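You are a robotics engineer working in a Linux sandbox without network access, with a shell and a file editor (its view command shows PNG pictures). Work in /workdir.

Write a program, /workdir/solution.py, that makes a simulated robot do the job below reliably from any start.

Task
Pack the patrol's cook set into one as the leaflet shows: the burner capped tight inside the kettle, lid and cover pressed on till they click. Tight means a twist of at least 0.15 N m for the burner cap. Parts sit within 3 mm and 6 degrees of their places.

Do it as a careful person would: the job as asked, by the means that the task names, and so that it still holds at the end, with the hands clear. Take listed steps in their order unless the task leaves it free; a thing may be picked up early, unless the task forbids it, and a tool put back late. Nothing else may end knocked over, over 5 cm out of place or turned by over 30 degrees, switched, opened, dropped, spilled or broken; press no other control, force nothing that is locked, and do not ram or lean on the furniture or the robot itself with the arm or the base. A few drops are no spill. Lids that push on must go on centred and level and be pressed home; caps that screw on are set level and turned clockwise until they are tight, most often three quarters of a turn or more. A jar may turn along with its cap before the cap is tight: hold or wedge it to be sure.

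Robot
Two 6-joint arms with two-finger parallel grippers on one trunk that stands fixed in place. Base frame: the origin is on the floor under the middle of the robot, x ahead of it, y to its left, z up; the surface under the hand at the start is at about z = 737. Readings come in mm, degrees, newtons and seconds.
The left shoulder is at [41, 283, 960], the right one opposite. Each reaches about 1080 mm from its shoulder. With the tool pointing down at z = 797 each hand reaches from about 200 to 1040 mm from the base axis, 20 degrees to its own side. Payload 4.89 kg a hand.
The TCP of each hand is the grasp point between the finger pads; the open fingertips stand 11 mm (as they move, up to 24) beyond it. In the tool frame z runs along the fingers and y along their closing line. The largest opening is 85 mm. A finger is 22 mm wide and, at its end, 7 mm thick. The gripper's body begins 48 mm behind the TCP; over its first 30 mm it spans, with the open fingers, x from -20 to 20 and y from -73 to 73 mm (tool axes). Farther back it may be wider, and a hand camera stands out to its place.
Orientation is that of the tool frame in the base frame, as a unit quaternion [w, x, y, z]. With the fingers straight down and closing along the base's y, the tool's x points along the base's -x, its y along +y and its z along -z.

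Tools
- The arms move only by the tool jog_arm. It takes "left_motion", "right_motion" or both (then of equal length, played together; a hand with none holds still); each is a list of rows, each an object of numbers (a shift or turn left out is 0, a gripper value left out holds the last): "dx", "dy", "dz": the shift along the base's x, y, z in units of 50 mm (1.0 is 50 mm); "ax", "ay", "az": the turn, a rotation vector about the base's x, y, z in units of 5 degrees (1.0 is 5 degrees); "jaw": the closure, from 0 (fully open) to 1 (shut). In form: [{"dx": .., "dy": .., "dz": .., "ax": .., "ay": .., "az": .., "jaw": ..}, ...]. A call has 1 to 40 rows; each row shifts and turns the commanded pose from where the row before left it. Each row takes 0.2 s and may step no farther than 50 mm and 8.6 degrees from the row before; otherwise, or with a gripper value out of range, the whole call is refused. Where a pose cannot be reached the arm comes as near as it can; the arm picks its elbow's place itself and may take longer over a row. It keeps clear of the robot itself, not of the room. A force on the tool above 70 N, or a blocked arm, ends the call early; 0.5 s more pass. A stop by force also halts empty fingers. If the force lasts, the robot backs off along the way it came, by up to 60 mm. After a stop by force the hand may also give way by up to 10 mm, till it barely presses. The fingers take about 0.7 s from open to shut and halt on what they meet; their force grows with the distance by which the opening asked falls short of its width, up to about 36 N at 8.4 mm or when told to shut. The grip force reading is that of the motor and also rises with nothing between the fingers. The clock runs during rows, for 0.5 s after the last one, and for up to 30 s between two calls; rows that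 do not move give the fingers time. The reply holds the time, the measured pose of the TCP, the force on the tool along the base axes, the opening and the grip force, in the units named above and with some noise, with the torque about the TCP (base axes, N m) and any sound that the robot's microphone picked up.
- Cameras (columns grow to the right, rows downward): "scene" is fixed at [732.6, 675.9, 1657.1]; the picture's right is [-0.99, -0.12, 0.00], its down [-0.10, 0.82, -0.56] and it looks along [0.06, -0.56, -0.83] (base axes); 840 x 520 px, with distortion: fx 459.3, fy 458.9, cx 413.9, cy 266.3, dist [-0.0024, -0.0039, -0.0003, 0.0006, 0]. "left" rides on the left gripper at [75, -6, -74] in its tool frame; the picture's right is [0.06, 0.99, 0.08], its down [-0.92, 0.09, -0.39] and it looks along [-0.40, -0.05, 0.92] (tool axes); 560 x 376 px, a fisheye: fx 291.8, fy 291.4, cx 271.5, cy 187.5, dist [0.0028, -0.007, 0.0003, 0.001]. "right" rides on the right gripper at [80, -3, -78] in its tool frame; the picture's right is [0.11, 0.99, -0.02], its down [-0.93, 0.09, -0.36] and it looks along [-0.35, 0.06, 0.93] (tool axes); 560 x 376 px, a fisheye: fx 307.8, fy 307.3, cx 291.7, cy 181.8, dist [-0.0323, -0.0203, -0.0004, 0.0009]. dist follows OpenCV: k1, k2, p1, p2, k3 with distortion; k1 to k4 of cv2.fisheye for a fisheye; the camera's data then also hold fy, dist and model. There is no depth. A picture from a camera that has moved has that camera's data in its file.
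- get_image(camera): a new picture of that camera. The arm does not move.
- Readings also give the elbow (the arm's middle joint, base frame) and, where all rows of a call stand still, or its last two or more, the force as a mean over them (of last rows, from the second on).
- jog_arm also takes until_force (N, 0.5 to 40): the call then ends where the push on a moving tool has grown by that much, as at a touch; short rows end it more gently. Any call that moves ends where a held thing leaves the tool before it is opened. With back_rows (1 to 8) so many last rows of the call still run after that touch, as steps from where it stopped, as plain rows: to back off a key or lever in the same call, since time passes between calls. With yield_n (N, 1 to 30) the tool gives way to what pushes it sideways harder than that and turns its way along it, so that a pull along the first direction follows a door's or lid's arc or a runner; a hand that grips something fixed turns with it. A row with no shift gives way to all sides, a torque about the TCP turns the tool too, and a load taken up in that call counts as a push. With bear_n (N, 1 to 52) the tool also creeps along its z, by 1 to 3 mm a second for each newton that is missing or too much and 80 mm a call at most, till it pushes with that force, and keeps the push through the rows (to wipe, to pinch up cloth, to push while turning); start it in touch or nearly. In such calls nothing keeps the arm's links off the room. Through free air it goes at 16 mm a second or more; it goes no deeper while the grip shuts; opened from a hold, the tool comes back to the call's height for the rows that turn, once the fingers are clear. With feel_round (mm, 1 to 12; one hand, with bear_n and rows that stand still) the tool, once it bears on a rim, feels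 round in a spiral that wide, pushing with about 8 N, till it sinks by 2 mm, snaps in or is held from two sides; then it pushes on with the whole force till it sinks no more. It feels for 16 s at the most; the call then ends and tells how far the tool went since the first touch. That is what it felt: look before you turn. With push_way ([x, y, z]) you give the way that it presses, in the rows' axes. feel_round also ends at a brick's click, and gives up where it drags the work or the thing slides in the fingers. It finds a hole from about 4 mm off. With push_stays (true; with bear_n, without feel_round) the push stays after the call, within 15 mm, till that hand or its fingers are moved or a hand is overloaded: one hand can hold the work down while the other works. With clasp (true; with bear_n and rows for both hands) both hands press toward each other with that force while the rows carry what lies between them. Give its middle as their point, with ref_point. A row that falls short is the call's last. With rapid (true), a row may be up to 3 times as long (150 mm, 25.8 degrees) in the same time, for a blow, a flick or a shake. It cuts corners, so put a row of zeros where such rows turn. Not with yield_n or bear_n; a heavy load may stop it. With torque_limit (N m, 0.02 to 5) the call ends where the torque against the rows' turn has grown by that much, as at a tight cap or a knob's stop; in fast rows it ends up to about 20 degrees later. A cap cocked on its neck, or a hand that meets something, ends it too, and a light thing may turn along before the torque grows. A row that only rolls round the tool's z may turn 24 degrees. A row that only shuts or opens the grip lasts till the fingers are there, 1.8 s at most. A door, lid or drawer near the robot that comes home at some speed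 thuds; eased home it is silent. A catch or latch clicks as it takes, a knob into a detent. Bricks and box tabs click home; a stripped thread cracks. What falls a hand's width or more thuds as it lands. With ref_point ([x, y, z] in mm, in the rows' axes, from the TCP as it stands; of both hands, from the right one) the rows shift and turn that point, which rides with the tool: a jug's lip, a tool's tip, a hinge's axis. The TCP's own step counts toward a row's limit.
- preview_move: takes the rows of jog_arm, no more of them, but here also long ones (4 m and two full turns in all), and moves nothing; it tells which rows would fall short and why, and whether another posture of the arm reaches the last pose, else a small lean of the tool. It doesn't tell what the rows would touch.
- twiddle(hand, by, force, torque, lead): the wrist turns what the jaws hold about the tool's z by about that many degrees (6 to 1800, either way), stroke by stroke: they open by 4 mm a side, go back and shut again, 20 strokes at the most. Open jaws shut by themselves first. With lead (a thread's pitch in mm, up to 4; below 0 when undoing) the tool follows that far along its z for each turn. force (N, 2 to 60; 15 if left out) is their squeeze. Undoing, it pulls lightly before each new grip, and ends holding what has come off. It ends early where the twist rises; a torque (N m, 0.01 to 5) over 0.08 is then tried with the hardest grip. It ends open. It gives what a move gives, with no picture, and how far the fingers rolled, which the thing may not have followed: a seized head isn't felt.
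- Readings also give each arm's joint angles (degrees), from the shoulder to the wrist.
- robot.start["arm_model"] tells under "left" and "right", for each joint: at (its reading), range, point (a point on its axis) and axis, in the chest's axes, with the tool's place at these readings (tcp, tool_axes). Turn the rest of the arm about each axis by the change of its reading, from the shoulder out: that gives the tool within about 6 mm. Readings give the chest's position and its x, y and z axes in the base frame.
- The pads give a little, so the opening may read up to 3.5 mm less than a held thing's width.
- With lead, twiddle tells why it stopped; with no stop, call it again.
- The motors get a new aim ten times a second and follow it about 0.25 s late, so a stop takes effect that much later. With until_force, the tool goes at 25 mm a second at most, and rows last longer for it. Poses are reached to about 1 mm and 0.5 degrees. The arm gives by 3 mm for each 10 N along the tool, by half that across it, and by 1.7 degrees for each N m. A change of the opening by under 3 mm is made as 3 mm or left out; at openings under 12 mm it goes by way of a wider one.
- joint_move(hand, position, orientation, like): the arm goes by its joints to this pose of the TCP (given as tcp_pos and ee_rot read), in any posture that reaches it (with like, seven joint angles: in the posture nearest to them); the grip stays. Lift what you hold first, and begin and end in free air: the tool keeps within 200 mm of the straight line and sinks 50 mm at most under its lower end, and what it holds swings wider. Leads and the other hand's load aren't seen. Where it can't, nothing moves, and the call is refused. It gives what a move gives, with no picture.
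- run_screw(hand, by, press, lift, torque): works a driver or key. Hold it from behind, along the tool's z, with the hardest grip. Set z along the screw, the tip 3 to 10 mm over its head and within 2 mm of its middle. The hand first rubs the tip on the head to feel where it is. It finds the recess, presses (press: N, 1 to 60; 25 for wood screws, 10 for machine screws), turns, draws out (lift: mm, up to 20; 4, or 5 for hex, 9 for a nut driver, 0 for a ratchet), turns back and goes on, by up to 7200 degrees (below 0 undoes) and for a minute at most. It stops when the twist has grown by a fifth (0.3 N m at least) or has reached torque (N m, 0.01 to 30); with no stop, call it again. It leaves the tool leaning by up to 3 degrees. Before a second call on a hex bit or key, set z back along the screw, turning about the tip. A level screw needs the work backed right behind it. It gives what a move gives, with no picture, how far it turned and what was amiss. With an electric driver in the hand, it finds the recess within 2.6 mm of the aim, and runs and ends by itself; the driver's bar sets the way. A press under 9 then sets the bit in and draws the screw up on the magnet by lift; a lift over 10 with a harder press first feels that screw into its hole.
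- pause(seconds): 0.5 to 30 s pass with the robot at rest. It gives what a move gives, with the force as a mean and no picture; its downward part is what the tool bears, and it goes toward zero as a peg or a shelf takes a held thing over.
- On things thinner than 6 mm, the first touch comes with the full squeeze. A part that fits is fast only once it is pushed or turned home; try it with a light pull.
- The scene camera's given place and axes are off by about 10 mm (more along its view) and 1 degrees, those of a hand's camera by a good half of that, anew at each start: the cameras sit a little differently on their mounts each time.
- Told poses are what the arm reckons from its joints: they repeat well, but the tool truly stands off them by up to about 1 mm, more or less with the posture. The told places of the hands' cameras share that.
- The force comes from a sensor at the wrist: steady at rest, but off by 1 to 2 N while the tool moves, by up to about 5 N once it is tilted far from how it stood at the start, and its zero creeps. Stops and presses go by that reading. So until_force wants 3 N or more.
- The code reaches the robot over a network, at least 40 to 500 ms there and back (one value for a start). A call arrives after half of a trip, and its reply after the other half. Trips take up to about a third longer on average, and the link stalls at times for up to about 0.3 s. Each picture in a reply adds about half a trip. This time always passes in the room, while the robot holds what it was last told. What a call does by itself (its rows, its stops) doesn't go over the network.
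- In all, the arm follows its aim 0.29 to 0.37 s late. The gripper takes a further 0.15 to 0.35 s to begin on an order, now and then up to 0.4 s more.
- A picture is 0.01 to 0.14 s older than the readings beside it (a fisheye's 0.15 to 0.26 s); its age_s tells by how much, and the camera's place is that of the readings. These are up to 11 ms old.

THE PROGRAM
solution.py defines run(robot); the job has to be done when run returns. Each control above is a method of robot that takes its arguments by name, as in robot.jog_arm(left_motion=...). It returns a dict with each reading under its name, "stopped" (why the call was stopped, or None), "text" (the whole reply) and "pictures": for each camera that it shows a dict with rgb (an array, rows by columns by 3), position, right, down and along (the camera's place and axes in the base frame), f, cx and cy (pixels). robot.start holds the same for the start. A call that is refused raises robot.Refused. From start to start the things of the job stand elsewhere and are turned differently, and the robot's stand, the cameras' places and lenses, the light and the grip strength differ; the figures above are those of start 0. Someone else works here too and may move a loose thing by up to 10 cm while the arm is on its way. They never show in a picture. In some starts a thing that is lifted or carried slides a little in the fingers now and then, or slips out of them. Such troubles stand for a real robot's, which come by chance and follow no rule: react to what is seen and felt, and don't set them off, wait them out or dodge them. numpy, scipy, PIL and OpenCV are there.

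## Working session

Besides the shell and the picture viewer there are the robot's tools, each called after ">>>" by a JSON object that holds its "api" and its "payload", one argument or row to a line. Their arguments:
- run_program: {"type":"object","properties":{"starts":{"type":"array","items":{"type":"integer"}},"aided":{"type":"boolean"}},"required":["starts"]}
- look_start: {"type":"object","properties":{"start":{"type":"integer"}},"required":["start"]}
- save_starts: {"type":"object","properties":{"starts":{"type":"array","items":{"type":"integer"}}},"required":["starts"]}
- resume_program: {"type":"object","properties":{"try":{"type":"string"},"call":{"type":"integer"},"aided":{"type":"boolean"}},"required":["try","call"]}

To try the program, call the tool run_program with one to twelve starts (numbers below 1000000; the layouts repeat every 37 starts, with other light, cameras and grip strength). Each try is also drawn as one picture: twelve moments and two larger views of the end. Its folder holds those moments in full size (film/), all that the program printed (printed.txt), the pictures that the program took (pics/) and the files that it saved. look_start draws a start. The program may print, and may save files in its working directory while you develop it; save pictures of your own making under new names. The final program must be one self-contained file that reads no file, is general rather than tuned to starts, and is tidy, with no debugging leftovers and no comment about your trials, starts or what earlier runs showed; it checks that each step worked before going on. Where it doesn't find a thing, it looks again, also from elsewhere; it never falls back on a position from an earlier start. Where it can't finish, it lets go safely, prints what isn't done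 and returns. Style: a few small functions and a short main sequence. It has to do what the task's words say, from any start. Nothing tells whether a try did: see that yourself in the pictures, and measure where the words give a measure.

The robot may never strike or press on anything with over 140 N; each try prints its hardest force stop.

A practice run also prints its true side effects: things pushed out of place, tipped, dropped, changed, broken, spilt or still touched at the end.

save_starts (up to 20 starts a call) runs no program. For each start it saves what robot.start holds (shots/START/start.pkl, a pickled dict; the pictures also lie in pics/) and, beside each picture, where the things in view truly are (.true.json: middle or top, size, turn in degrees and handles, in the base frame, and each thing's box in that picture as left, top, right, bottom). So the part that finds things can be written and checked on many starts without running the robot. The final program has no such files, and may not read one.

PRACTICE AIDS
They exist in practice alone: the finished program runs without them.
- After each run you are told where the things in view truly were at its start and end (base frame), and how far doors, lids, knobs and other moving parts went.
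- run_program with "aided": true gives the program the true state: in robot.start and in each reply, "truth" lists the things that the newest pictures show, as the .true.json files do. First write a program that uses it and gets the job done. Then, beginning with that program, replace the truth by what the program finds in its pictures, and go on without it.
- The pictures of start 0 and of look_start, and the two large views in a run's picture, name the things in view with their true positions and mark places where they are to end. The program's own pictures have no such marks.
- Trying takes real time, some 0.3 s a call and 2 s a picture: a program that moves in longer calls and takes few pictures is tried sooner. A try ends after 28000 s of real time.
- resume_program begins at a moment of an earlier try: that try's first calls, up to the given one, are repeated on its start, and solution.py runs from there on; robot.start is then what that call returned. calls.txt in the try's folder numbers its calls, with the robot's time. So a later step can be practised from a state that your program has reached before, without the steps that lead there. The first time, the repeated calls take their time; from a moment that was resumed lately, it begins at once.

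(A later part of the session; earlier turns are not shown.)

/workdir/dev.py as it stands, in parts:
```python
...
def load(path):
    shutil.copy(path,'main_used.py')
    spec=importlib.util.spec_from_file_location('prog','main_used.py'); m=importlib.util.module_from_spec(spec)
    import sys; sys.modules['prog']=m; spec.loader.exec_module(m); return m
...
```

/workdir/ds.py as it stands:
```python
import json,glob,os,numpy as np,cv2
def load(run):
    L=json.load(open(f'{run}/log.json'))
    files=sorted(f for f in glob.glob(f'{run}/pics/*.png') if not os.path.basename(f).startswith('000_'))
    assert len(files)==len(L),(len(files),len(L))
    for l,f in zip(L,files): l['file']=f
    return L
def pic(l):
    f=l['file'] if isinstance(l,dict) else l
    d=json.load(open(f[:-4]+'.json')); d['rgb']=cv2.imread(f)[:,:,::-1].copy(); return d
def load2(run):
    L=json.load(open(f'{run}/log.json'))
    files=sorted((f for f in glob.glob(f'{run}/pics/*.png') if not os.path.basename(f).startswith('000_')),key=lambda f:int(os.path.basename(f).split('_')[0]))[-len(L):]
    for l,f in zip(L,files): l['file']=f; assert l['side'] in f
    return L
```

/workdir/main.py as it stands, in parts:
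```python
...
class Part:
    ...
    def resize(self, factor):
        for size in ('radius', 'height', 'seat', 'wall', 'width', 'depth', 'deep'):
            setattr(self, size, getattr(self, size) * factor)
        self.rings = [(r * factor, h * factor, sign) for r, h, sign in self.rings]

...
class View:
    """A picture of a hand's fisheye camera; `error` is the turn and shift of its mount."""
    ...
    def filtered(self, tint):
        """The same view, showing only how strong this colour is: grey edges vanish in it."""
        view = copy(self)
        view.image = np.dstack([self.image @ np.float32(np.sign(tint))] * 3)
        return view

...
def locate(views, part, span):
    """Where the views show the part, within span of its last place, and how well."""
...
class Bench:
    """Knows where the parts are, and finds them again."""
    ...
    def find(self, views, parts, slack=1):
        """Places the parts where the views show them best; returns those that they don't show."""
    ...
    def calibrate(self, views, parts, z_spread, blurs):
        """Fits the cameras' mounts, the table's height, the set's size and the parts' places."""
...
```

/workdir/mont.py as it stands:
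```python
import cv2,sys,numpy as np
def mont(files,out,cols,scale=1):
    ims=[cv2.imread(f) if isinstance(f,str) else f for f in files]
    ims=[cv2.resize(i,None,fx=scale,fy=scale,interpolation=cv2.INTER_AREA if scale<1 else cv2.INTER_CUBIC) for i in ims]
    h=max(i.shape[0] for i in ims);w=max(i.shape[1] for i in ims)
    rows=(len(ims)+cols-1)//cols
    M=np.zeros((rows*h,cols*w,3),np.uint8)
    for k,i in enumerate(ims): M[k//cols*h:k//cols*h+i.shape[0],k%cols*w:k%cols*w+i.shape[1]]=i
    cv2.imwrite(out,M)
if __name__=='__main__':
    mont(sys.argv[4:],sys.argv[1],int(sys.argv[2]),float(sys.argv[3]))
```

>>> {"api": "run_program", "payload": {
  "starts": [265,266,267,268,269,270,271,272,273,274,275,276]
}}

```text
start 265: the program ran to its end; ended at 1224 s after 643 calls; force stops 0; side effects: none; picture: runs/110_start265/film.png
truly, at the start (base frame, mm): cooker stand middle [799.0, 47.0, 763.0], turned 83.0 degrees; large billy middle [842.0, -166.0, 765.0], turned -87.0 degrees; medium billy middle [686.0, -359.0, 767.0], turned 4.0 degrees; small billy middle [628.0, -180.0, 769.0], turned -119.0 degrees; camp kettle middle [605.0, 250.0, 769.0], turned -177.0 degrees; spirit burner middle [585.0, 449.0, 752.0], turned -45.0 degrees; flame ring middle [576.0, 102.0, 748.0], turned 167.0 degrees; simmer ring middle [656.0, 51.0, 746.0], turned 82.0 degrees; burner cap middle [704.0, 545.0, 749.0], turned -119.0 degrees; camp kettle lid middle [866.0, 428.0, 751.0], turned -95.0 degrees; cooker cover middle [777.0, 285.0, 776.0], turned -109.0 degrees
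truly, at the end (base frame, mm): cooker stand middle [794.0, 18.0, 763.0], turned 80.0 degrees; large billy middle [794.0, 18.0, 769.0], turned -74.0 degrees; cooker cover middle [794.0, 18.0, 817.0], turned -128.0 degrees
large billy: it has moved; trying again
large billy: the large billy was not where it had been; trying again

start 266: the program ran to its end; ended at 1297 s after 623 calls; force stops 0; side effects: none; picture: runs/110_start266/film.png
truly, at the start (base frame, mm): cooker stand middle [858.0, -47.0, 772.0], turned -81.0 degrees; large billy middle [866.0, -250.0, 774.0], turned -87.0 degrees; medium billy middle [969.0, 222.0, 776.0], turned 172.0 degrees; small billy middle [681.0, -261.0, 778.0], turned -143.0 degrees; camp kettle middle [752.0, 183.0, 778.0], turned 29.0 degrees; spirit burner middle [803.0, 306.0, 761.0], turned 61.0 degrees; flame ring middle [702.0, 11.0, 757.0], turned -114.0 degrees; simmer ring middle [698.0, 390.0, 755.0], turned -82.0 degrees; burner cap middle [897.0, 82.0, 758.0], turned 82.0 degrees; camp kettle lid middle [834.0, 514.0, 759.0], turned -61.0 degrees; cooker cover middle [767.0, -487.0, 785.0], turned 65.0 degrees
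truly, at the end (base frame, mm): cooker stand middle [760.0, -6.0, 772.0], turned -76.0 degrees; large billy middle [760.0, -7.0, 778.0], turned -69.0 degrees; medium billy middle [760.0, -6.0, 784.0], turned 153.0 degrees; small billy middle [760.0, -7.0, 790.0], turned -131.0 degrees; camp kettle middle [761.0, -7.0, 793.0], turned 15.0 degrees; camp kettle lid middle [761.0, -7.0, 829.0], turned -100.0 degrees; cooker cover middle [760.0, -6.0, 828.0], turned 102.0 degrees
stand: the small billy was not where it had been; trying again

start 267: the program ran to its end; ended at 1416 s after 667 calls; force stops 0; side effects: none; picture: runs/110_start267/film.png
truly, at the start (base frame, mm): cooker stand middle [799.0, -75.0, 773.0], turned -106.0 degrees; large billy middle [932.0, 189.0, 774.0], turned -83.0 degrees; medium billy middle [677.0, -284.0, 776.0], turned -42.0 degrees; small billy middle [765.0, -562.0, 778.0], turned -86.0 degrees; camp kettle middle [860.0, -293.0, 778.0], turned 52.0 degrees; spirit burner middle [663.0, -55.0, 761.0], turned -135.0 degrees; flame ring middle [944.0, 18.0, 757.0], turned -62.0 degrees; simmer ring middle [822.0, 314.0, 756.0], turned -169.0 degrees; burner cap middle [631.0, 303.0, 759.0], turned -51.0 degrees; camp kettle lid middle [718.0, 296.0, 760.0], turned 12.0 degrees; cooker cover middle [719.0, 110.0, 786.0], turned 61.0 degrees
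truly, at the end (base frame, mm): cooker stand middle [698.0, -95.0, 773.0], turned -105.0 degrees; large billy middle [698.0, -95.0, 778.0], turned -106.0 degrees; cooker cover middle [698.0, -95.0, 827.0], turned 47.0 degrees
simmer ring: it has moved; trying again
simmer ring: the simmer ring was not where it had been; trying again
simmer ring: it has slid in the fingers; trying again

start 268: the program ran to its end; ended at 1519 s after 720 calls; force stops 0; side effects: none; picture: runs/110_start268/film.png
truly, at the start (base frame, mm): cooker stand middle [915.0, -218.0, 765.0], turned -100.0 degrees; large billy middle [790.0, -14.0, 767.0], turned 174.0 degrees; medium billy middle [979.0, 17.0, 769.0], turned 173.0 degrees; small billy middle [797.0, -649.0, 770.0], turned -176.0 degrees; camp kettle middle [750.0, -435.0, 770.0], turned 171.0 degrees; spirit burner middle [939.0, 209.0, 754.0], turned -166.0 degrees; flame ring middle [757.0, -132.0, 750.0], turned 4.0 degrees; simmer ring middle [1046.0, -279.0, 748.0], turned 162.0 degrees; burner cap middle [843.0, 252.0, 751.0], turned -80.0 degrees; camp kettle lid middle [934.0, 332.0, 752.0], turned 25.0 degrees; cooker cover middle [942.0, -450.0, 778.0], turned 11.0 degrees
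truly, at the end (base frame, mm): cooker stand middle [793.0, 3.0, 765.0], turned -87.0 degrees; large billy middle [793.0, 3.0, 770.0], turned -165.0 degrees; medium billy middle [794.0, 3.0, 776.0], turned 166.0 degrees; small billy middle [793.0, 3.0, 782.0], turned -129.0 degrees; camp kettle middle [792.0, 3.0, 785.0], turned -160.0 degrees; camp kettle lid middle [792.0, 3.0, 819.0], turned 1.0 degrees; cooker cover middle [793.0, 3.0, 818.0], turned 43.0 degrees
stand: it has moved; trying again
stand: the stand was not where it had been; trying again

start 269: the program ran to its end; ended at 1228 s after 604 calls; force stops 0; side effects: none; picture: runs/110_start269/film.png
truly, at the start (base frame, mm): cooker stand middle [892.0, -113.0, 768.0], turned -128.0 degrees; large billy middle [777.0, 150.0, 770.0], turned 71.0 degrees; medium billy middle [722.0, -445.0, 772.0], turned 113.0 degrees; small billy middle [956.0, 210.0, 774.0], turned -176.0 degrees; camp kettle middle [674.0, -257.0, 774.0], turned 41.0 degrees; spirit burner middle [705.0, -83.0, 757.0], turned 22.0 degrees; flame ring middle [741.0, -5.0, 753.0], turned 172.0 degrees; simmer ring middle [811.0, 286.0, 751.0], turned -152.0 degrees; burner cap middle [747.0, 372.0, 754.0], turned 166.0 degrees; camp kettle lid middle [984.0, 388.0, 755.0], turned 114.0 degrees; cooker cover middle [910.0, -357.0, 781.0], turned -101.0 degrees
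truly, at the end (base frame, mm): cooker stand middle [735.0, -117.0, 768.0], turned -127.0 degrees; large billy middle [735.0, -117.0, 774.0], turned 53.0 degrees; medium billy middle [735.0, -117.0, 779.0], turned 139.0 degrees; small billy middle [733.0, -118.0, 785.0], turned 157.0 degrees; camp kettle middle [735.0, -118.0, 789.0], turned 48.0 degrees; camp kettle lid middle [735.0, -118.0, 823.0], turned 79.0 degrees; cooker cover middle [735.0, -117.0, 822.0], turned -83.0 degrees

start 270: the program ran to its end; ended at 1431 s after 732 calls; force stops 0; side effects: none; picture: runs/110_start270/film.png
truly, at the start (base frame, mm): cooker stand middle [898.0, 37.0, 766.0], turned -82.0 degrees; large billy middle [912.0, -158.0, 768.0], turned -68.0 degrees; medium billy middle [899.0, -399.0, 770.0], turned -116.0 degrees; small billy middle [745.0, -198.0, 772.0], turned 95.0 degrees; camp kettle middle [656.0, 193.0, 772.0], turned 44.0 degrees; spirit burner middle [645.0, 465.0, 755.0], turned 4.0 degrees; flame ring middle [749.0, 23.0, 751.0], turned -133.0 degrees; simmer ring middle [640.0, -77.0, 749.0], turned -63.0 degrees; burner cap middle [673.0, 408.0, 752.0], turned -161.0 degrees; camp kettle lid middle [880.0, 468.0, 754.0], turned 75.0 degrees; cooker cover middle [856.0, 267.0, 779.0], turned -87.0 degrees
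truly, at the end (base frame, mm): cooker stand middle [762.0, 13.0, 766.0], turned -85.0 degrees; large billy middle [760.0, 15.0, 772.0], turned -59.0 degrees; cooker cover middle [762.0, 13.0, 820.0], turned -103.0 degrees
kettle: stopped in row 7 (left hand): the held thing left the tool; the commanded pose is now the measured one; trying again
kettle: the kettle was not where it had been; trying again
cover: it would not go in; trying again

start 271: the program ran to its end; ended at 1033 s after 548 calls; force stops 0; side effects: none; picture: runs/110_start271/film.png
truly, at the start (base frame, mm): cooker stand middle [737.0, -40.0, 769.0], turned -11.0 degrees; large billy middle [824.0, -221.0, 771.0], turned -113.0 degrees; medium billy middle [833.0, -447.0, 773.0], turned 81.0 degrees; small billy middle [632.0, -200.0, 775.0], turned 110.0 degrees; camp kettle middle [565.0, 209.0, 775.0], turned 95.0 degrees; spirit burner middle [552.0, 355.0, 757.0], turned 93.0 degrees; flame ring middle [574.0, 16.0, 753.0], turned 66.0 degrees; simmer ring middle [686.0, 142.0, 751.0], turned 23.0 degrees; burner cap middle [594.0, -41.0, 754.0], turned -119.0 degrees; camp kettle lid middle [747.0, 443.0, 755.0], turned -10.0 degrees; cooker cover middle [815.0, 243.0, 783.0], turned -70.0 degrees
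truly, at the end (base frame, mm): cooker stand middle [737.0, -40.0, 769.0], turned -11.0 degrees; large billy middle [736.0, -40.0, 775.0], turned -98.0 degrees; cooker cover middle [737.0, -40.0, 826.0], turned -92.0 degrees

start 272: the program ran to its end; ended at 1053 s after 540 calls; force stops 0; side effects: none; picture: runs/110_start272/film.png
truly, at the start (base frame, mm): cooker stand middle [707.0, 146.0, 773.0], turned -65.0 degrees; large billy middle [583.0, 306.0, 775.0], turned -67.0 degrees; medium billy middle [872.0, -54.0, 777.0], turned 167.0 degrees; small billy middle [620.0, -115.0, 779.0], turned -81.0 degrees; camp kettle middle [832.0, -276.0, 779.0], turned 60.0 degrees; spirit burner middle [575.0, 28.0, 762.0], turned -154.0 degrees; flame ring middle [524.0, 487.0, 758.0], turned 76.0 degrees; simmer ring middle [505.0, 611.0, 756.0], turned -81.0 degrees; burner cap middle [552.0, 143.0, 759.0], turned 178.0 degrees; camp kettle lid middle [640.0, 575.0, 760.0], turned -161.0 degrees; cooker cover middle [746.0, 387.0, 786.0], turned -71.0 degrees
truly, at the end (base frame, mm): cooker stand middle [705.0, 146.0, 773.0], turned -65.0 degrees; large billy middle [705.0, 146.0, 779.0], turned -81.0 degrees; cooker cover middle [705.0, 146.0, 828.0], turned -92.0 degrees

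start 273: the program ran to its end; ended at 1092 s after 568 calls; force stops 0; side effects: none; picture: runs/110_start273/film.png
truly, at the start (base frame, mm): cooker stand middle [784.0, 106.0, 772.0], turned -88.0 degrees; large billy middle [780.0, -383.0, 774.0], turned 28.0 degrees; medium billy middle [829.0, -139.0, 776.0], turned -120.0 degrees; small billy middle [657.0, -181.0, 778.0], turned -95.0 degrees; camp kettle middle [544.0, 211.0, 778.0], turned 105.0 degrees; spirit burner middle [489.0, 418.0, 760.0], turned 60.0 degrees; flame ring middle [542.0, 26.0, 756.0], turned -60.0 degrees; simmer ring middle [612.0, -45.0, 754.0], turned 28.0 degrees; burner cap middle [518.0, 328.0, 758.0], turned 19.0 degrees; camp kettle lid middle [713.0, 538.0, 759.0], turned 130.0 degrees; cooker cover middle [721.0, 316.0, 786.0], turned -87.0 degrees
truly, at the end (base frame, mm): cooker stand middle [728.0, 54.0, 772.0], turned -93.0 degrees; large billy middle [728.0, 54.0, 778.0], turned 59.0 degrees; cooker cover middle [728.0, 54.0, 830.0], turned -108.0 degrees

start 274: the program ran to its end; ended at 1243 s after 546 calls; force stops 0; side effects: none; picture: runs/110_start274/film.png
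truly, at the start (base frame, mm): cooker stand middle [774.0, 34.0, 765.0], turned -71.0 degrees; large billy middle [829.0, -138.0, 767.0], turned -95.0 degrees; medium billy middle [696.0, -362.0, 769.0], turned -78.0 degrees; small billy middle [615.0, 206.0, 771.0], turned -83.0 degrees; camp kettle middle [674.0, -149.0, 771.0], turned 46.0 degrees; spirit burner middle [531.0, 461.0, 754.0], turned 51.0 degrees; flame ring middle [609.0, -36.0, 750.0], turned 44.0 degrees; simmer ring middle [865.0, 175.0, 748.0], turned -40.0 degrees; burner cap middle [639.0, 335.0, 751.0], turned -114.0 degrees; camp kettle lid middle [718.0, 486.0, 752.0], turned -164.0 degrees; cooker cover middle [777.0, 286.0, 779.0], turned -77.0 degrees; cook set leaflet middle [1054.0, 146.0, 875.0], turned -72.0 degrees
truly, at the end (base frame, mm): cooker stand middle [774.0, 34.0, 765.0], turned -71.0 degrees; large billy middle [774.0, 35.0, 771.0], turned -84.0 degrees; cooker cover middle [774.0, 34.0, 822.0], turned -96.0 degrees
small billy: it has moved; trying again
small billy: the small billy was not where it had been; trying again

start 275: the program ran to its end; ended at 1112 s after 596 calls; force stops 0; side effects: none; picture: runs/110_start275/film.png
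truly, at the start (base frame, mm): cooker stand middle [765.0, 4.0, 762.0], turned -100.0 degrees; large billy middle [776.0, -236.0, 764.0], turned -5.0 degrees; medium billy middle [584.0, -323.0, 766.0], turned -6.0 degrees; small billy middle [557.0, -125.0, 768.0], turned -152.0 degrees; camp kettle middle [820.0, 266.0, 768.0], turned 55.0 degrees; spirit burner middle [611.0, 559.0, 750.0], turned -156.0 degrees; flame ring middle [681.0, 363.0, 746.0], turned 0.0 degrees; simmer ring middle [614.0, 88.0, 744.0], turned -139.0 degrees; burner cap middle [557.0, 10.0, 747.0], turned -167.0 degrees; camp kettle lid middle [871.0, 420.0, 748.0], turned -96.0 degrees; cooker cover middle [620.0, 246.0, 776.0], turned 174.0 degrees
truly, at the end (base frame, mm): cooker stand middle [765.0, 4.0, 762.0], turned -100.0 degrees; large billy middle [765.0, 4.0, 768.0], turned 12.0 degrees; cooker cover middle [765.0, 4.0, 819.0], turned 157.0 degrees
cap: it has moved; trying again
cap: the cap was not where it had been; trying again

start 276: the program ran to its end; ended at 1155 s after 575 calls; force stops 0; side effects: none; picture: runs/110_start276/film.png
truly, at the start (base frame, mm): cooker stand middle [861.0, -10.0, 755.0], turned -171.0 degrees; large billy middle [911.0, -183.0, 757.0], turned -77.0 degrees; medium billy middle [688.0, 175.0, 759.0], turned -141.0 degrees; small billy middle [725.0, -206.0, 761.0], turned -70.0 degrees; camp kettle middle [816.0, -450.0, 761.0], turned -65.0 degrees; spirit burner middle [673.0, 18.0, 744.0], turned -98.0 degrees; flame ring middle [645.0, -55.0, 740.0], turned 94.0 degrees; simmer ring middle [711.0, -64.0, 738.0], turned -100.0 degrees; burner cap middle [792.0, 393.0, 741.0], turned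 56.0 degrees; camp kettle lid middle [954.0, 432.0, 742.0], turned 109.0 degrees; cooker cover middle [851.0, 272.0, 769.0], turned -71.0 degrees
truly, at the end (base frame, mm): cooker stand middle [794.0, 32.0, 755.0], turned -171.0 degrees; large billy middle [793.0, 32.0, 761.0], turned -61.0 degrees; cooker cover middle [794.0, 32.0, 811.0], turned -88.0 degrees
```

```bash
cd /workdir && timeout 575 python audit.py 110
```

```text
110_start265 scale 0.969 cover-stand z should be 53.3 | large 0.2 medium 0.3 small 1.1 lid 1.1 | simmer 0.8 (abs 0.3) cap 0.8 (abs 0.6) flame 0.1
110_start266 scale 0.998 cover-stand z should be 54.9 | large 0.3 medium 0.3 small 0.8 lid 0.6 | simmer 0.8 (abs 0.2) cap 1.0 (abs 0.4) flame 0.4
110_start267 scale 0.981 cover-stand z should be 53.9 | large 0.3 medium 1.0 small 0.6 lid 0.8 | simmer 0.7 (abs 0.2) cap 0.4 (abs 0.4) flame 0.7
110_start268 scale 0.963 cover-stand z should be 52.9 | large 0.4 medium 0.8 small 0.6 lid 0.2 | simmer 0.3 (abs 0.2) cap 1.0 (abs 1.1) flame 0.8
110_start269 scale 0.981 cover-stand z should be 53.9 | large 0.7 medium 0.3 small 1.2 lid 0.9 | simmer 1.1 (abs 2.0) cap 0.5 (abs 1.3) flame 1.0
110_start270 scale 0.965 cover-stand z should be 53.1 | large 0.3 medium 0.3 small 0.5 lid 0.4 | simmer 0.2 (abs 0.6) cap 0.3 (abs 0.7) flame 1.6
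110_start271 scale 1.029 cover-stand z should be 56.6 | large 0.9 medium 0.4 small 0.5 lid 1.2 | simmer 1.4 (abs 2.2) cap 1.0 (abs 2.2) flame 1.1
110_start272 scale 0.984 cover-stand z should be 54.1 | large 0.5 medium 1.1 small 1.2 lid 0.7 | simmer 0.2 (abs 0.9) cap 0.2 (abs 0.7) flame 0.2
110_start273 scale 1.037 cover-stand z should be 57.1 | large 0.7 medium 0.9 small 0.7 lid 1.0 | simmer 0.3 (abs 1.3) cap 0.5 (abs 1.4) flame 1.0
110_start274 scale 1.017 cover-stand z should be 55.9 | large 0.8 medium 0.4 small 0.7 lid 1.1 | simmer 0.5 (abs 1.5) cap 0.8 (abs 2.0) flame 1.1
110_start275 scale 1.038 cover-stand z should be 57.1 | large 0.3 medium 0.4 small 0.5 lid 1.2 | simmer 1.2 (abs 2.3) cap 1.3 (abs 1.9) flame 0.9
110_start276 scale 1.011 cover-stand z should be 55.6 | large 0.4 medium 0.9 small 0.4 lid 0.8 | simmer 0.9 (abs 0.8) cap 0.5 (abs 0.4) flame 0.9
```

```bash
cd /workdir && tail -125 runs/110_start270/calls.txt | awk '{printf "%s:%s%s ", $1,$2,($4=="get_image"?"*":"")}'; echo; ls runs/110_start270/pics | grep png | sort -n | tail -16; cat mont.py; python - <<'E'
import glob,os,cv2
from mont import mont
F=sorted(glob.glob('runs/110_start270/pics/*.png'),key=lambda f:int(os.path.basename(f).split('_')[0]))[-18:]
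ims=[]
for f in F:
    im=cv2.imread(f); im=cv2.resize(im,None,fx=.7,fy=.7,interpolation=cv2.INTER_AREA); cv2.putText(im,os.path.basename(f),(3,15),0,.55,(0,0,255),2); ims.append(im)
mont(ims,'v/m270.png',5)
E
```

```text
608:1220.5 609:1222.0 610:1223.5 611:1224.9 612:1226.3 613:1227.9 614:1229.4 615:1230.8 616:1232.2 617:1233.6 618:1235.0 619:1236.5 620:1238.7 621:1240.1 622:1241.5 623:1243.5 624:1244.9 625:1246.3 626:1247.7 627:1249.1 628:1250.5 629:1252.7 630:1254.1 631:1256.5 632:1256.7* 633:1258.2 634:1259.7 635:1261.1 636:1262.5 637:1263.9 638:1269.1 639:1270.5 640:1271.9 641:1273.5 642:1274.9 643:1276.3 644:1277.7 645:1279.2 646:1280.6 647:1282.0 648:1284.6 649:1285.9 650:1287.3 651:1288.7 652:1290.1 653:1291.5 654:1292.9 655:1294.7 656:1296.1 657:1297.6 658:1299.0 659:1300.3 660:1301.8 661:1303.2 662:1304.9 663:1306.3 664:1307.8 665:1309.2 666:1310.6 667:1312.0 668:1313.4 669:1314.8 670:1316.2 671:1317.7 672:1319.1 673:1320.9 674:1322.3 675:1323.7 676:1325.1 677:1326.5 678:1327.9 679:1329.3 680:1330.8 681:1332.2 682:1334.5 683:1336.0 684:1341.3 685:1341.5* 686:1346.0 687:1348.0 688:1350.5 689:1351.9 690:1354.9 691:1355.1* 692:1357.9 693:1358.1* 694:1361.0 695:1361.2* 696:1363.5 697:1364.9 698:1365.2* 699:1368.3 700:1369.7 701:1371.2 702:1372.6 703:1374.0 704:1375.4 705:1377.6 706:1377.8* 707:1383.1 708:1383.3* 709:1383.6* 710:1385.2 711:1391.7 712:1393.7 713:1396.1 714:1397.5 715:1399.7 716:1399.9* 717:1403.3 718:1404.7 719:1407.7 720:1409.1 721:1410.6 722:1412.0 723:1413.4 724:1414.8 725:1416.2 726:1418.0 727:1419.4 728:1421.2 729:1422.6 730:1425.8 731:1426.0* 732:1430.6 
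632_left.png
635_left.png
637_left.png
638_left.png
647_left.png
687_left.png
741_left.png
748_left.png
750_left.png
752_left.png
755_left.png
763_left.png
765_left.png
766_left.png
773_left.png
789_left.png
import cv2,sys,numpy as np
def mont(files,out,cols,scale=1):
    ims=[cv2.imread(f) if isinstance(f,str) else f for f in files]
    ims=[cv2.resize(i,None,fx=scale,fy=scale,interpolation=cv2.INTER_AREA if scale<1 else cv2.INTER_CUBIC) for i in ims]
    h=max(i.shape[0] for i in ims);w=max(i.shape[1] for i in ims)
    rows=(len(ims)+cols-1)//cols
    M=np.zeros((rows*h,cols*w,3),np.uint8)
    for k,i in enumerate(ims): M[k//cols*h:k//cols*h+i.shape[0],k%cols*w:k%cols*w+i.shape[1]]=i
    cv2.imwrite(out,M)
if __name__=='__main__':
    mont(sys.argv[4:],sys.argv[1],int(sys.argv[2]),float(sys.argv[3]))
```

View /workdir/v/m270.png

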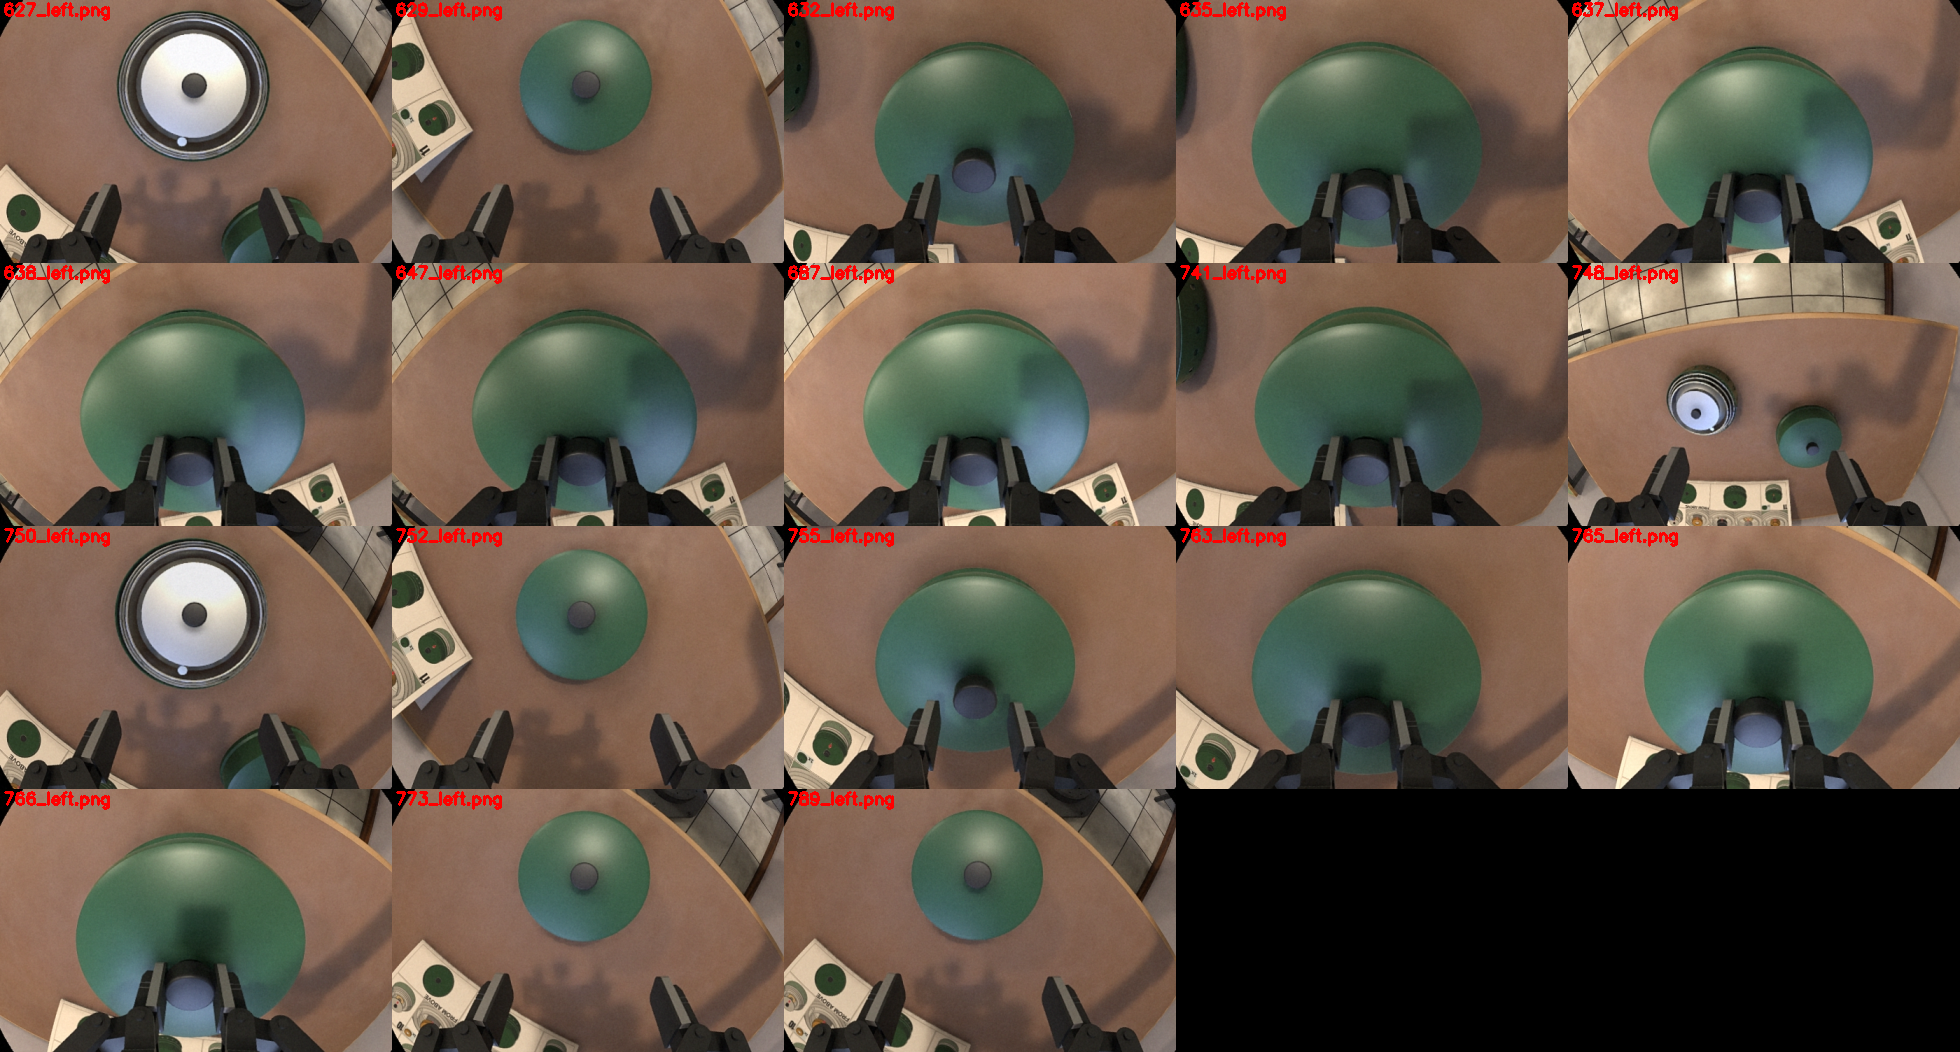

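View /workdir/v/m.png

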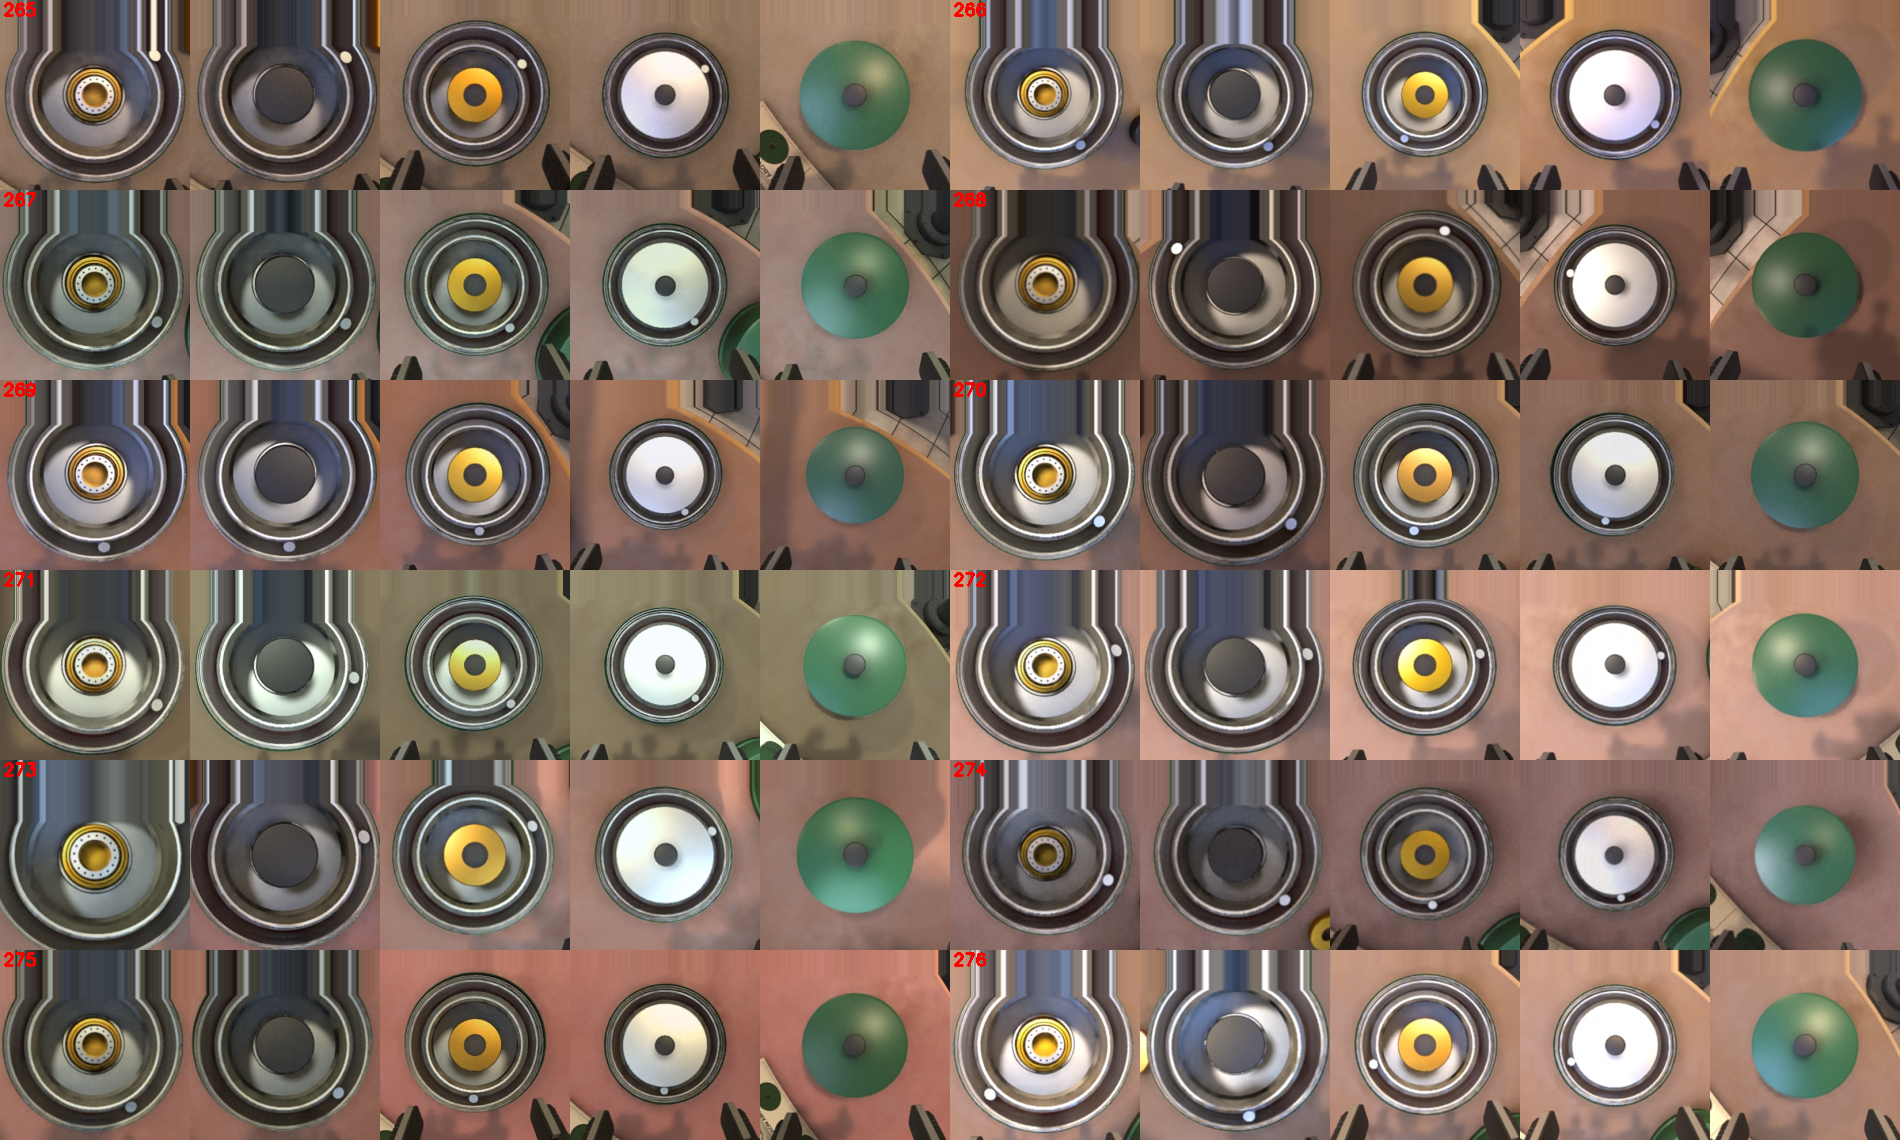

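```bash
cd /workdir && sed -n 1,200p dev.py | cut -c1-260; cat > t_270.py <<'E'
import sys,glob,os,json,pickle,numpy as np,cv2,main as m
from dataclasses import replace
from ds import pic
np.set_printoptions(precision=2,suppress=True)
d='runs/110_start270'
F=sorted((f for f in glob.glob(d+'/pics/*.png') if not os.path.basename(f).startswith('000_')),key=lambda f:int(os.path.basename(f).split('_')[0]))
class Rb: start=pickle.load(open('shots/0/start.pkl','rb'))
b=m.Bench(Rb); V=lambda f: m.View(pic(f),b.arms['right' in os.path.basename(f)].camera_error)
views=[V(f) for f in F[:12]]; P=b.parts; parts=list(P.values())
dis=[P[n] for n in('stand','cover','lid','simmer ring','flame ring')]
miss=b.find(views,dis,slack=4); b.calibrate(views,[p for p in dis if p not in miss],10,(8,8,6,6,4,4,3,2,2)); b.find(views,parts)
b.calibrate(views+[V(f) for f in F[12:22]],parts,10,(10,8,6,4,3,2,2,1.5,1.5,1,1))
def loc(v,n,at,span=8):
    p=P[n]; p.foot=np.r_[at[:2],b.z+p.seat-(1.8 if n=='cover' else 0)]
    if n=='stand': return m.locate([w.filtered(p.tint) for w in v],replace(p,rings=[(*max(p.rings)[:2],-1)],tint=m.ANY),span)
    return m.locate(v,replace(p,rings=p.rims),span)
print([os.path.basename(f) for f in F[-30:]])
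for ks in ([F[-23:-19]],[[F[-18]]],[[d+'/pics/750_left.png']]):
    v=[V(f) for f in ks[0]]; print(ks)
    for n in ('stand',*m.BILLIES,'lid'): print('  ',n,*loc(v,n,np.array([761,14.])))
print('cover',loc([V(F[-1])],'cover',np.array([761,14.])))
for k in (635,637,638,647,687,763,765,766):
    J=json.load(open(f'{d}/pics/{k}_left.json')); print(k,J['position'],J['along'])
E
python t_270.py
```

```text
"""Development harness: runs a program file with logging."""
import importlib.util, json, time, traceback, functools, inspect, shutil
import numpy as np
np.set_printoptions(precision=2,suppress=True,linewidth=200)
FULL={'cooker stand':'stand','camp kettle':'kettle','spirit burner':'burner','burner cap':'cap','camp kettle lid':'lid','cooker cover':'cover','cook set leaflet':'leaflet'}
def load(path):
    shutil.copy(path,'main_used.py')
    spec=importlib.util.spec_from_file_location('prog','main_used.py'); m=importlib.util.module_from_spec(spec)
    import sys; sys.modules['prog']=m; spec.loader.exec_module(m); return m
class Proxy:
    def __init__(s,robot):
        s.r=robot; s.start=robot.start; s.Refused=robot.Refused; s.n=0; s.t=robot.start.get('time',0); s.T={}; s.depth=0; s.pics=[]; s.moves=[]
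        s.f=open('trace.txt','w',buffering=1); s.take(robot.start); s.last=robot.start; s.ctx=[]
    def take(s,g):
        seen={FULL.get(t['name'],t['name']):t for t in g.get('truth') or []}; s.T.update(seen); return seen
    def log(s,*a): print('  '*s.depth+' '.join(str(x) for x in a),file=s.f)
    def jog_arm(s,**k):
        s.n+=1; side='left' if 'left_motion' in k else 'right'; rows=k[side+'_motion']
        g=s.r.jog_arm(**k); s.t=g['time']; s.last=g
        s.moves.append(dict(call=s.n,side=side,rows=[[r.get(a,0) for a in('dx','dy','dz','ax','ay','az')] for r in rows],tcp=g[side+'_tcp_pos'],rot=g[side+'_ee_rot'],gap=g[side+'_finger_gap'],stopped=g['stopped']))
        tot=np.sum([[r.get(a,0) for a in('dx','dy','dz','ax','ay','az')] for r in rows],0)*[50,50,50,5,5,5]
        jaw=[round(85*(1-r['jaw']),1) for r in rows if 'jaw' in r]
        s.log(f'#{s.n} {s.t:.1f}s',side[0].upper()+('R' if len([1 for a in k if 'motion' in a])>1 else ''),len(rows),tot.round(1).tolist(),jaw or '',{a:b for a,b in k.items() if 'motion' not in a} or '','->',g[side+'_tcp_pos'],'F',g[side+'_ft_force'],'Tz',g[si
        return g
    def get_image(s,camera):
        s.n+=1; g=s.r.get_image(camera=camera); seen=s.take(g)
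        s.pics.append(dict(call=s.n,side=camera,ctx=list(s.ctx),truth=dict(s.T),seen=list(seen),tcp=s.last.get(camera+'_tcp_pos'),rot=s.last.get(camera+'_ee_rot'),gap=s.last.get(camera+'_finger_gap'),cal=s.bench and dict(z=s.bench.z,scale=s.bench.parts['stand'
        s.log(f'#{s.n} picture {len(s.pics)}',camera); return g
    def __getattr__(s,name):
        f=getattr(s.r,name)
        def call(**k):
            s.n+=1; g=f(**k); s.log(f'#{s.n}',name,k,g.get('stopped'),g.get('heard')); return g
        return call
def brief(x):
    n=type(x).__name__
    if n=='Part': return f'<{x.name} {np.round(x.foot,1).tolist()}>'
    if n=='Arm': return x.side
    if n in('Bench','View','function'): return ''
    if n in('Grasp','Pivot'): return 'Grasp('+','.join(brief(v) for v in x)+')'
    if isinstance(x,np.ndarray): return str(x.round(2).tolist()) if x.size<10 and x.dtype!=object else f'arr{x.shape}'
    if isinstance(x,(float,np.floating)): return f'{x:.2f}'
    if isinstance(x,(list,tuple)): return '['+','.join(filter(None,(v.name if type(v).__name__=='Part' else brief(v) for v in x)))+']'
    return str(x)
def trace(px,owner,name,after=None):
    if not hasattr(owner,name): return
    f=getattr(owner,name)
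    @functools.wraps(f)
    def g(*a,**k):
        head=name+'('+', '.join(filter(None,[brief(x) for x in a]+[f'{p}={brief(v)}' for p,v in k.items()]))+')'
        px.log('>',head); px.depth+=1; px.ctx.append(head); t=time.process_time()
        try: r=f(*a,**k)
        except BaseException as e:
            px.depth-=1; px.ctx.pop(); px.log('<!',name,type(e).__name__,e); raise
        px.depth-=1; px.ctx.pop(); px.log('<',name,brief(r) if r is not None else '',after(r,*a,**k) if after else '')
        return r
    setattr(owner,name,g)
def attach(robot,path='/workdir/main.py'):
    m=load(path); px=Proxy(robot); px.bench=None
    def err(part,xy):
        t=px.T.get(part.name); return '' if t is None else f'ERR {np.round(xy[:2]-np.array(t["centre"][:2]),1).tolist()} tilt {t["tilt"]} z {t["foot_top_z"]}'
    def state(r,b,*a,**k):
        px.bench=b
        return f'z {b.z:.1f} scale {b.parts["stand"].radius/82.8:.4f} cam {[x.camera_error.round(2).tolist() for x in b.arms]}'+''.join('\n'+'  '*(px.depth+2)+brief(p)+' '+err(p,p.foot) for p in b.parts.values())
    def stack(r,b,part,*a,**k):
        s0=px.T.get('stand')
        out='STACK '+' '.join(f'{p.name.split()[0]}{np.round(p.foot[:2]-b.stack[0].foot[:2],1).tolist()}' for p in b.stack[1:])
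        if s0: out+='\n'+'  '*px.depth+'  TRUE  '+' '.join(f'{p.name.split()[0]}{(np.array(px.T[p.name]["centre"][:2])-s0["centre"][:2]).tolist()}' for p in b.stack[1:] if p.name in px.T)
        return out
    trace(px,m,'locate',lambda r,v,part,*a,**k: err(part,r[0]))
    for n in('calibrate','look_round'): trace(px,m.Bench,n,state)
    for n in('find','touch_table','survey','confirm','close_view','check_way','park'): trace(px,m.Bench,n) if n!='park' else None
    trace(px,m.Bench,'outline_areas',lambda r,b,*a: np.savez('area.npz',*b.areas) or '')
    trace(px,m.Grasp,'seen_slide',lambda r,g,*a,**k: (lambda t: f'true {t["centre"]} tilt {t["tilt"]} z {t["foot_top_z"]}' if t else '')(px.T.get(g.part.name)))
    trace(px,m,'pack',stack); trace(px,m,'centre',stack)
    skip={'locate','pack','centre','row_between','run','unit','apart','grid_between','attitude','angles','outline','fingertip','ring_kernel','match','fit','cook_set','clearance','route','mean_edges','match_lying'}
    for n,f in list(vars(m).items()):
        if inspect.isfunction(f) and f.__module__=='prog' and n not in skip: trace(px,m,n)
    for k,f in getattr(m,'FASTENERS',{}).items(): m.FASTENERS[k]=getattr(m,f.__name__)
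    m.print=lambda *a: (px.log('PRINT',*a),print(f'{px.t:.0f}s #{px.n}',*a))
    return m,px
def run(robot,path='/workdir/main.py',body=None):
    m,px=attach(robot,path); t=time.process_time()
    try: (body or (lambda m,px: m.run(px)))(m,px)
    except BaseException:
        px.log(traceback.format_exc()); print(traceback.format_exc()[-900:])
    json.dump(px.pics,open('log.json','w')); json.dump(px.moves,open('moves.json','w'))
    print(f'END calls {px.n} pictures {len(px.pics)} time {px.t:.0f} cpu {time.process_time()-t:.0f}')
def restore(m,px,run,call,packed):
    L=json.load(open(f'/workdir/runs/{run}/log.json')); L=[l for l in L if l['call']<=call and l['cal']]
    px.start=dict(px.start); px.start['pictures']={k:px.r.get_image(camera=k)['pictures'][k] for k in('left','right')}
    px.T={**L[-1]['truth'],**px.T}
    b=m.Bench(px); c=L[-1]['cal']; b.z=c['z']; b.areas=list(np.load(f'/workdir/runs/{run}/area.npz').values()); px.bench=b
    for n,p in b.parts.items(): p.resize(c['scale']); p.foot=np.array(c['feet'][n])
    for a in b.arms: a.camera_error[:]=[l for l in L if l['side']==a.side][-1]['cal']['err']
    b.working=b.arms[L[-1]['side']=='right']; b.stack=list(b.parts.values())[:packed]
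    return b
def show(m,px,b,names):
    b.confirm(b.working,b.stack[0],*[b.parts[n] for n in names]); s=b.stack[0].foot[:2]; T=px.T
    print('seen',' '.join(f'{n[:2]}{(b.parts[n].foot[:2]-s).round(1)}' for n in names),'| true',' '.join(f"{p.name[:2]}{(np.array(T[p.name]['centre'][:2])-T['stand']['centre'][:2]).astype(int)}" for p in b.stack[1:] if p.name in T),"stand",s.round(1))
def rebuild(m,px,run,packed,at):
    import glob,os
    from ds import pic
    F=sorted((f for f in glob.glob(f'/workdir/runs/{run}/pics/*.png') if not os.path.basename(f).startswith('000_')),key=lambda f:int(os.path.basename(f).split('_')[0]))
    px.start=dict(px.start); px.start['pictures']={k:px.r.get_image(camera=k)['pictures'][k] for k in('left','right')}
    b=m.Bench(px); V=lambda f: m.View(pic(f),b.arms['right' in os.path.basename(f)].camera_error)
    views=[V(f) for f in F[:12]]; P=b.parts; parts=list(P.values()); dis=[P[n] for n in('stand','cover','lid','simmer ring','flame ring')]
    b.find(views,dis,slack=4); b.calibrate(views,dis,10,(8,8,6,6,4,4,3,2,2)); b.find(views,parts); b.outline_areas(views)
    keep={p:p.foot.copy() for p in parts}
    for p in parts[:packed]: p.foot=np.r_[at,b.z+p.seat]
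    for a in b.arms:
        if a.pose[2]<b.z+140: a.move(a.aim+m.UP*(b.z+140-a.pose[2]))
    b.z=np.mean([b.touch_table(a) for a in b.arms])
    for p in parts: p.foot=keep[p]
    b.calibrate(views+[V(f) for f in F[12:22]],parts,.01,(10,8,6,4,3,2,2,1.5,1.5,1,1))
    for p in parts[:packed]: p.foot=np.r_[at,b.z+p.seat]
    b.stack=parts[:packed]; px.bench=b
    return b
['577_left.png', '584_left.png', '595_left.png', '599_left.png', '601_left.png', '603_left.png', '605_left.png', '616_left.png', '618_left.png', '620_left.png', '622_left.png', '625_left.png', '627_left.png', '629_left.png', '632_left.png', '635_left.png', '637_left.png', '638_left.png', '647_left.png', '687_left.png', '741_left.png', '748_left.png', '750_left.png', '752_left.png', '755_left.png', '763_left.png', '765_left.png', '766_left.png', '773_left.png', '789_left.png']
[['runs/110_start270/pics/616_left.png', 'runs/110_start270/pics/618_left.png', 'runs/110_start270/pics/620_left.png', 'runs/110_start270/pics/622_left.png']]
   stand [758.6   12.42] 0.4833984320733922
   large billy [758.81  12.29] 0.5361085247097875
   medium billy [758.88  12.42] 0.5673002334563386
   small billy [759.07  12.39] 0.7550002762134075
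   lid [758.47  12.07] 0.7595480958088674
[['runs/110_start270/pics/627_left.png']]
   stand [758.18  12.07] 0.6226431691051798
   large billy [758.43  11.9 ] 0.43288070543135326
   medium billy [758.37   8.36] 0.4346657703752303
   small billy [758.61  12.  ] 0.7304241820732684
   lid [758.13  11.84] 0.8121727702828002
[['runs/110_start270/pics/750_left.png']]
   stand [761.06  11.89] 0.645672922903406
   large billy [764.54   8.73] 0.37151845862992006
   medium billy [763.    12.27] 0.4551357313787496
   small billy [760.08  14.23] 0.6986893591811925
   lid [759.61  14.07] 0.81305302750555
cover (array([761.78,  12.13]), np.float64(0.6498648983415614))
635 [772.2, 270.8, 898.9] [0.4635, 0.04, -0.8852]
637 [679.4, 43.0, 1002.3] [0.4503, -0.1099, -0.886]
638 [679.4, 43.0, 1002.4] [0.4503, -0.1099, -0.886]
647 [678.3, 43.8, 1002.2] [0.4549, -0.1117, -0.8835]
687 [679.6, 42.8, 1002.0] [0.453, -0.1086, -0.8849]
763 [794.4, 213.6, 898.9] [0.3221, 0.3304, -0.8871]
765 [682.2, -15.2, 1002.2] [0.4157, 0.2034, -0.8864]
766 [682.2, -15.2, 1002.2] [0.4157, 0.2035, -0.8864]
```

>>> {"api": "save_starts", "payload": {
  "starts": [270]
}}

```text
shots/270: start.pkl, pics/000_scene.true.json, pics/000_right.true.json, pics/000_left.true.json
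```

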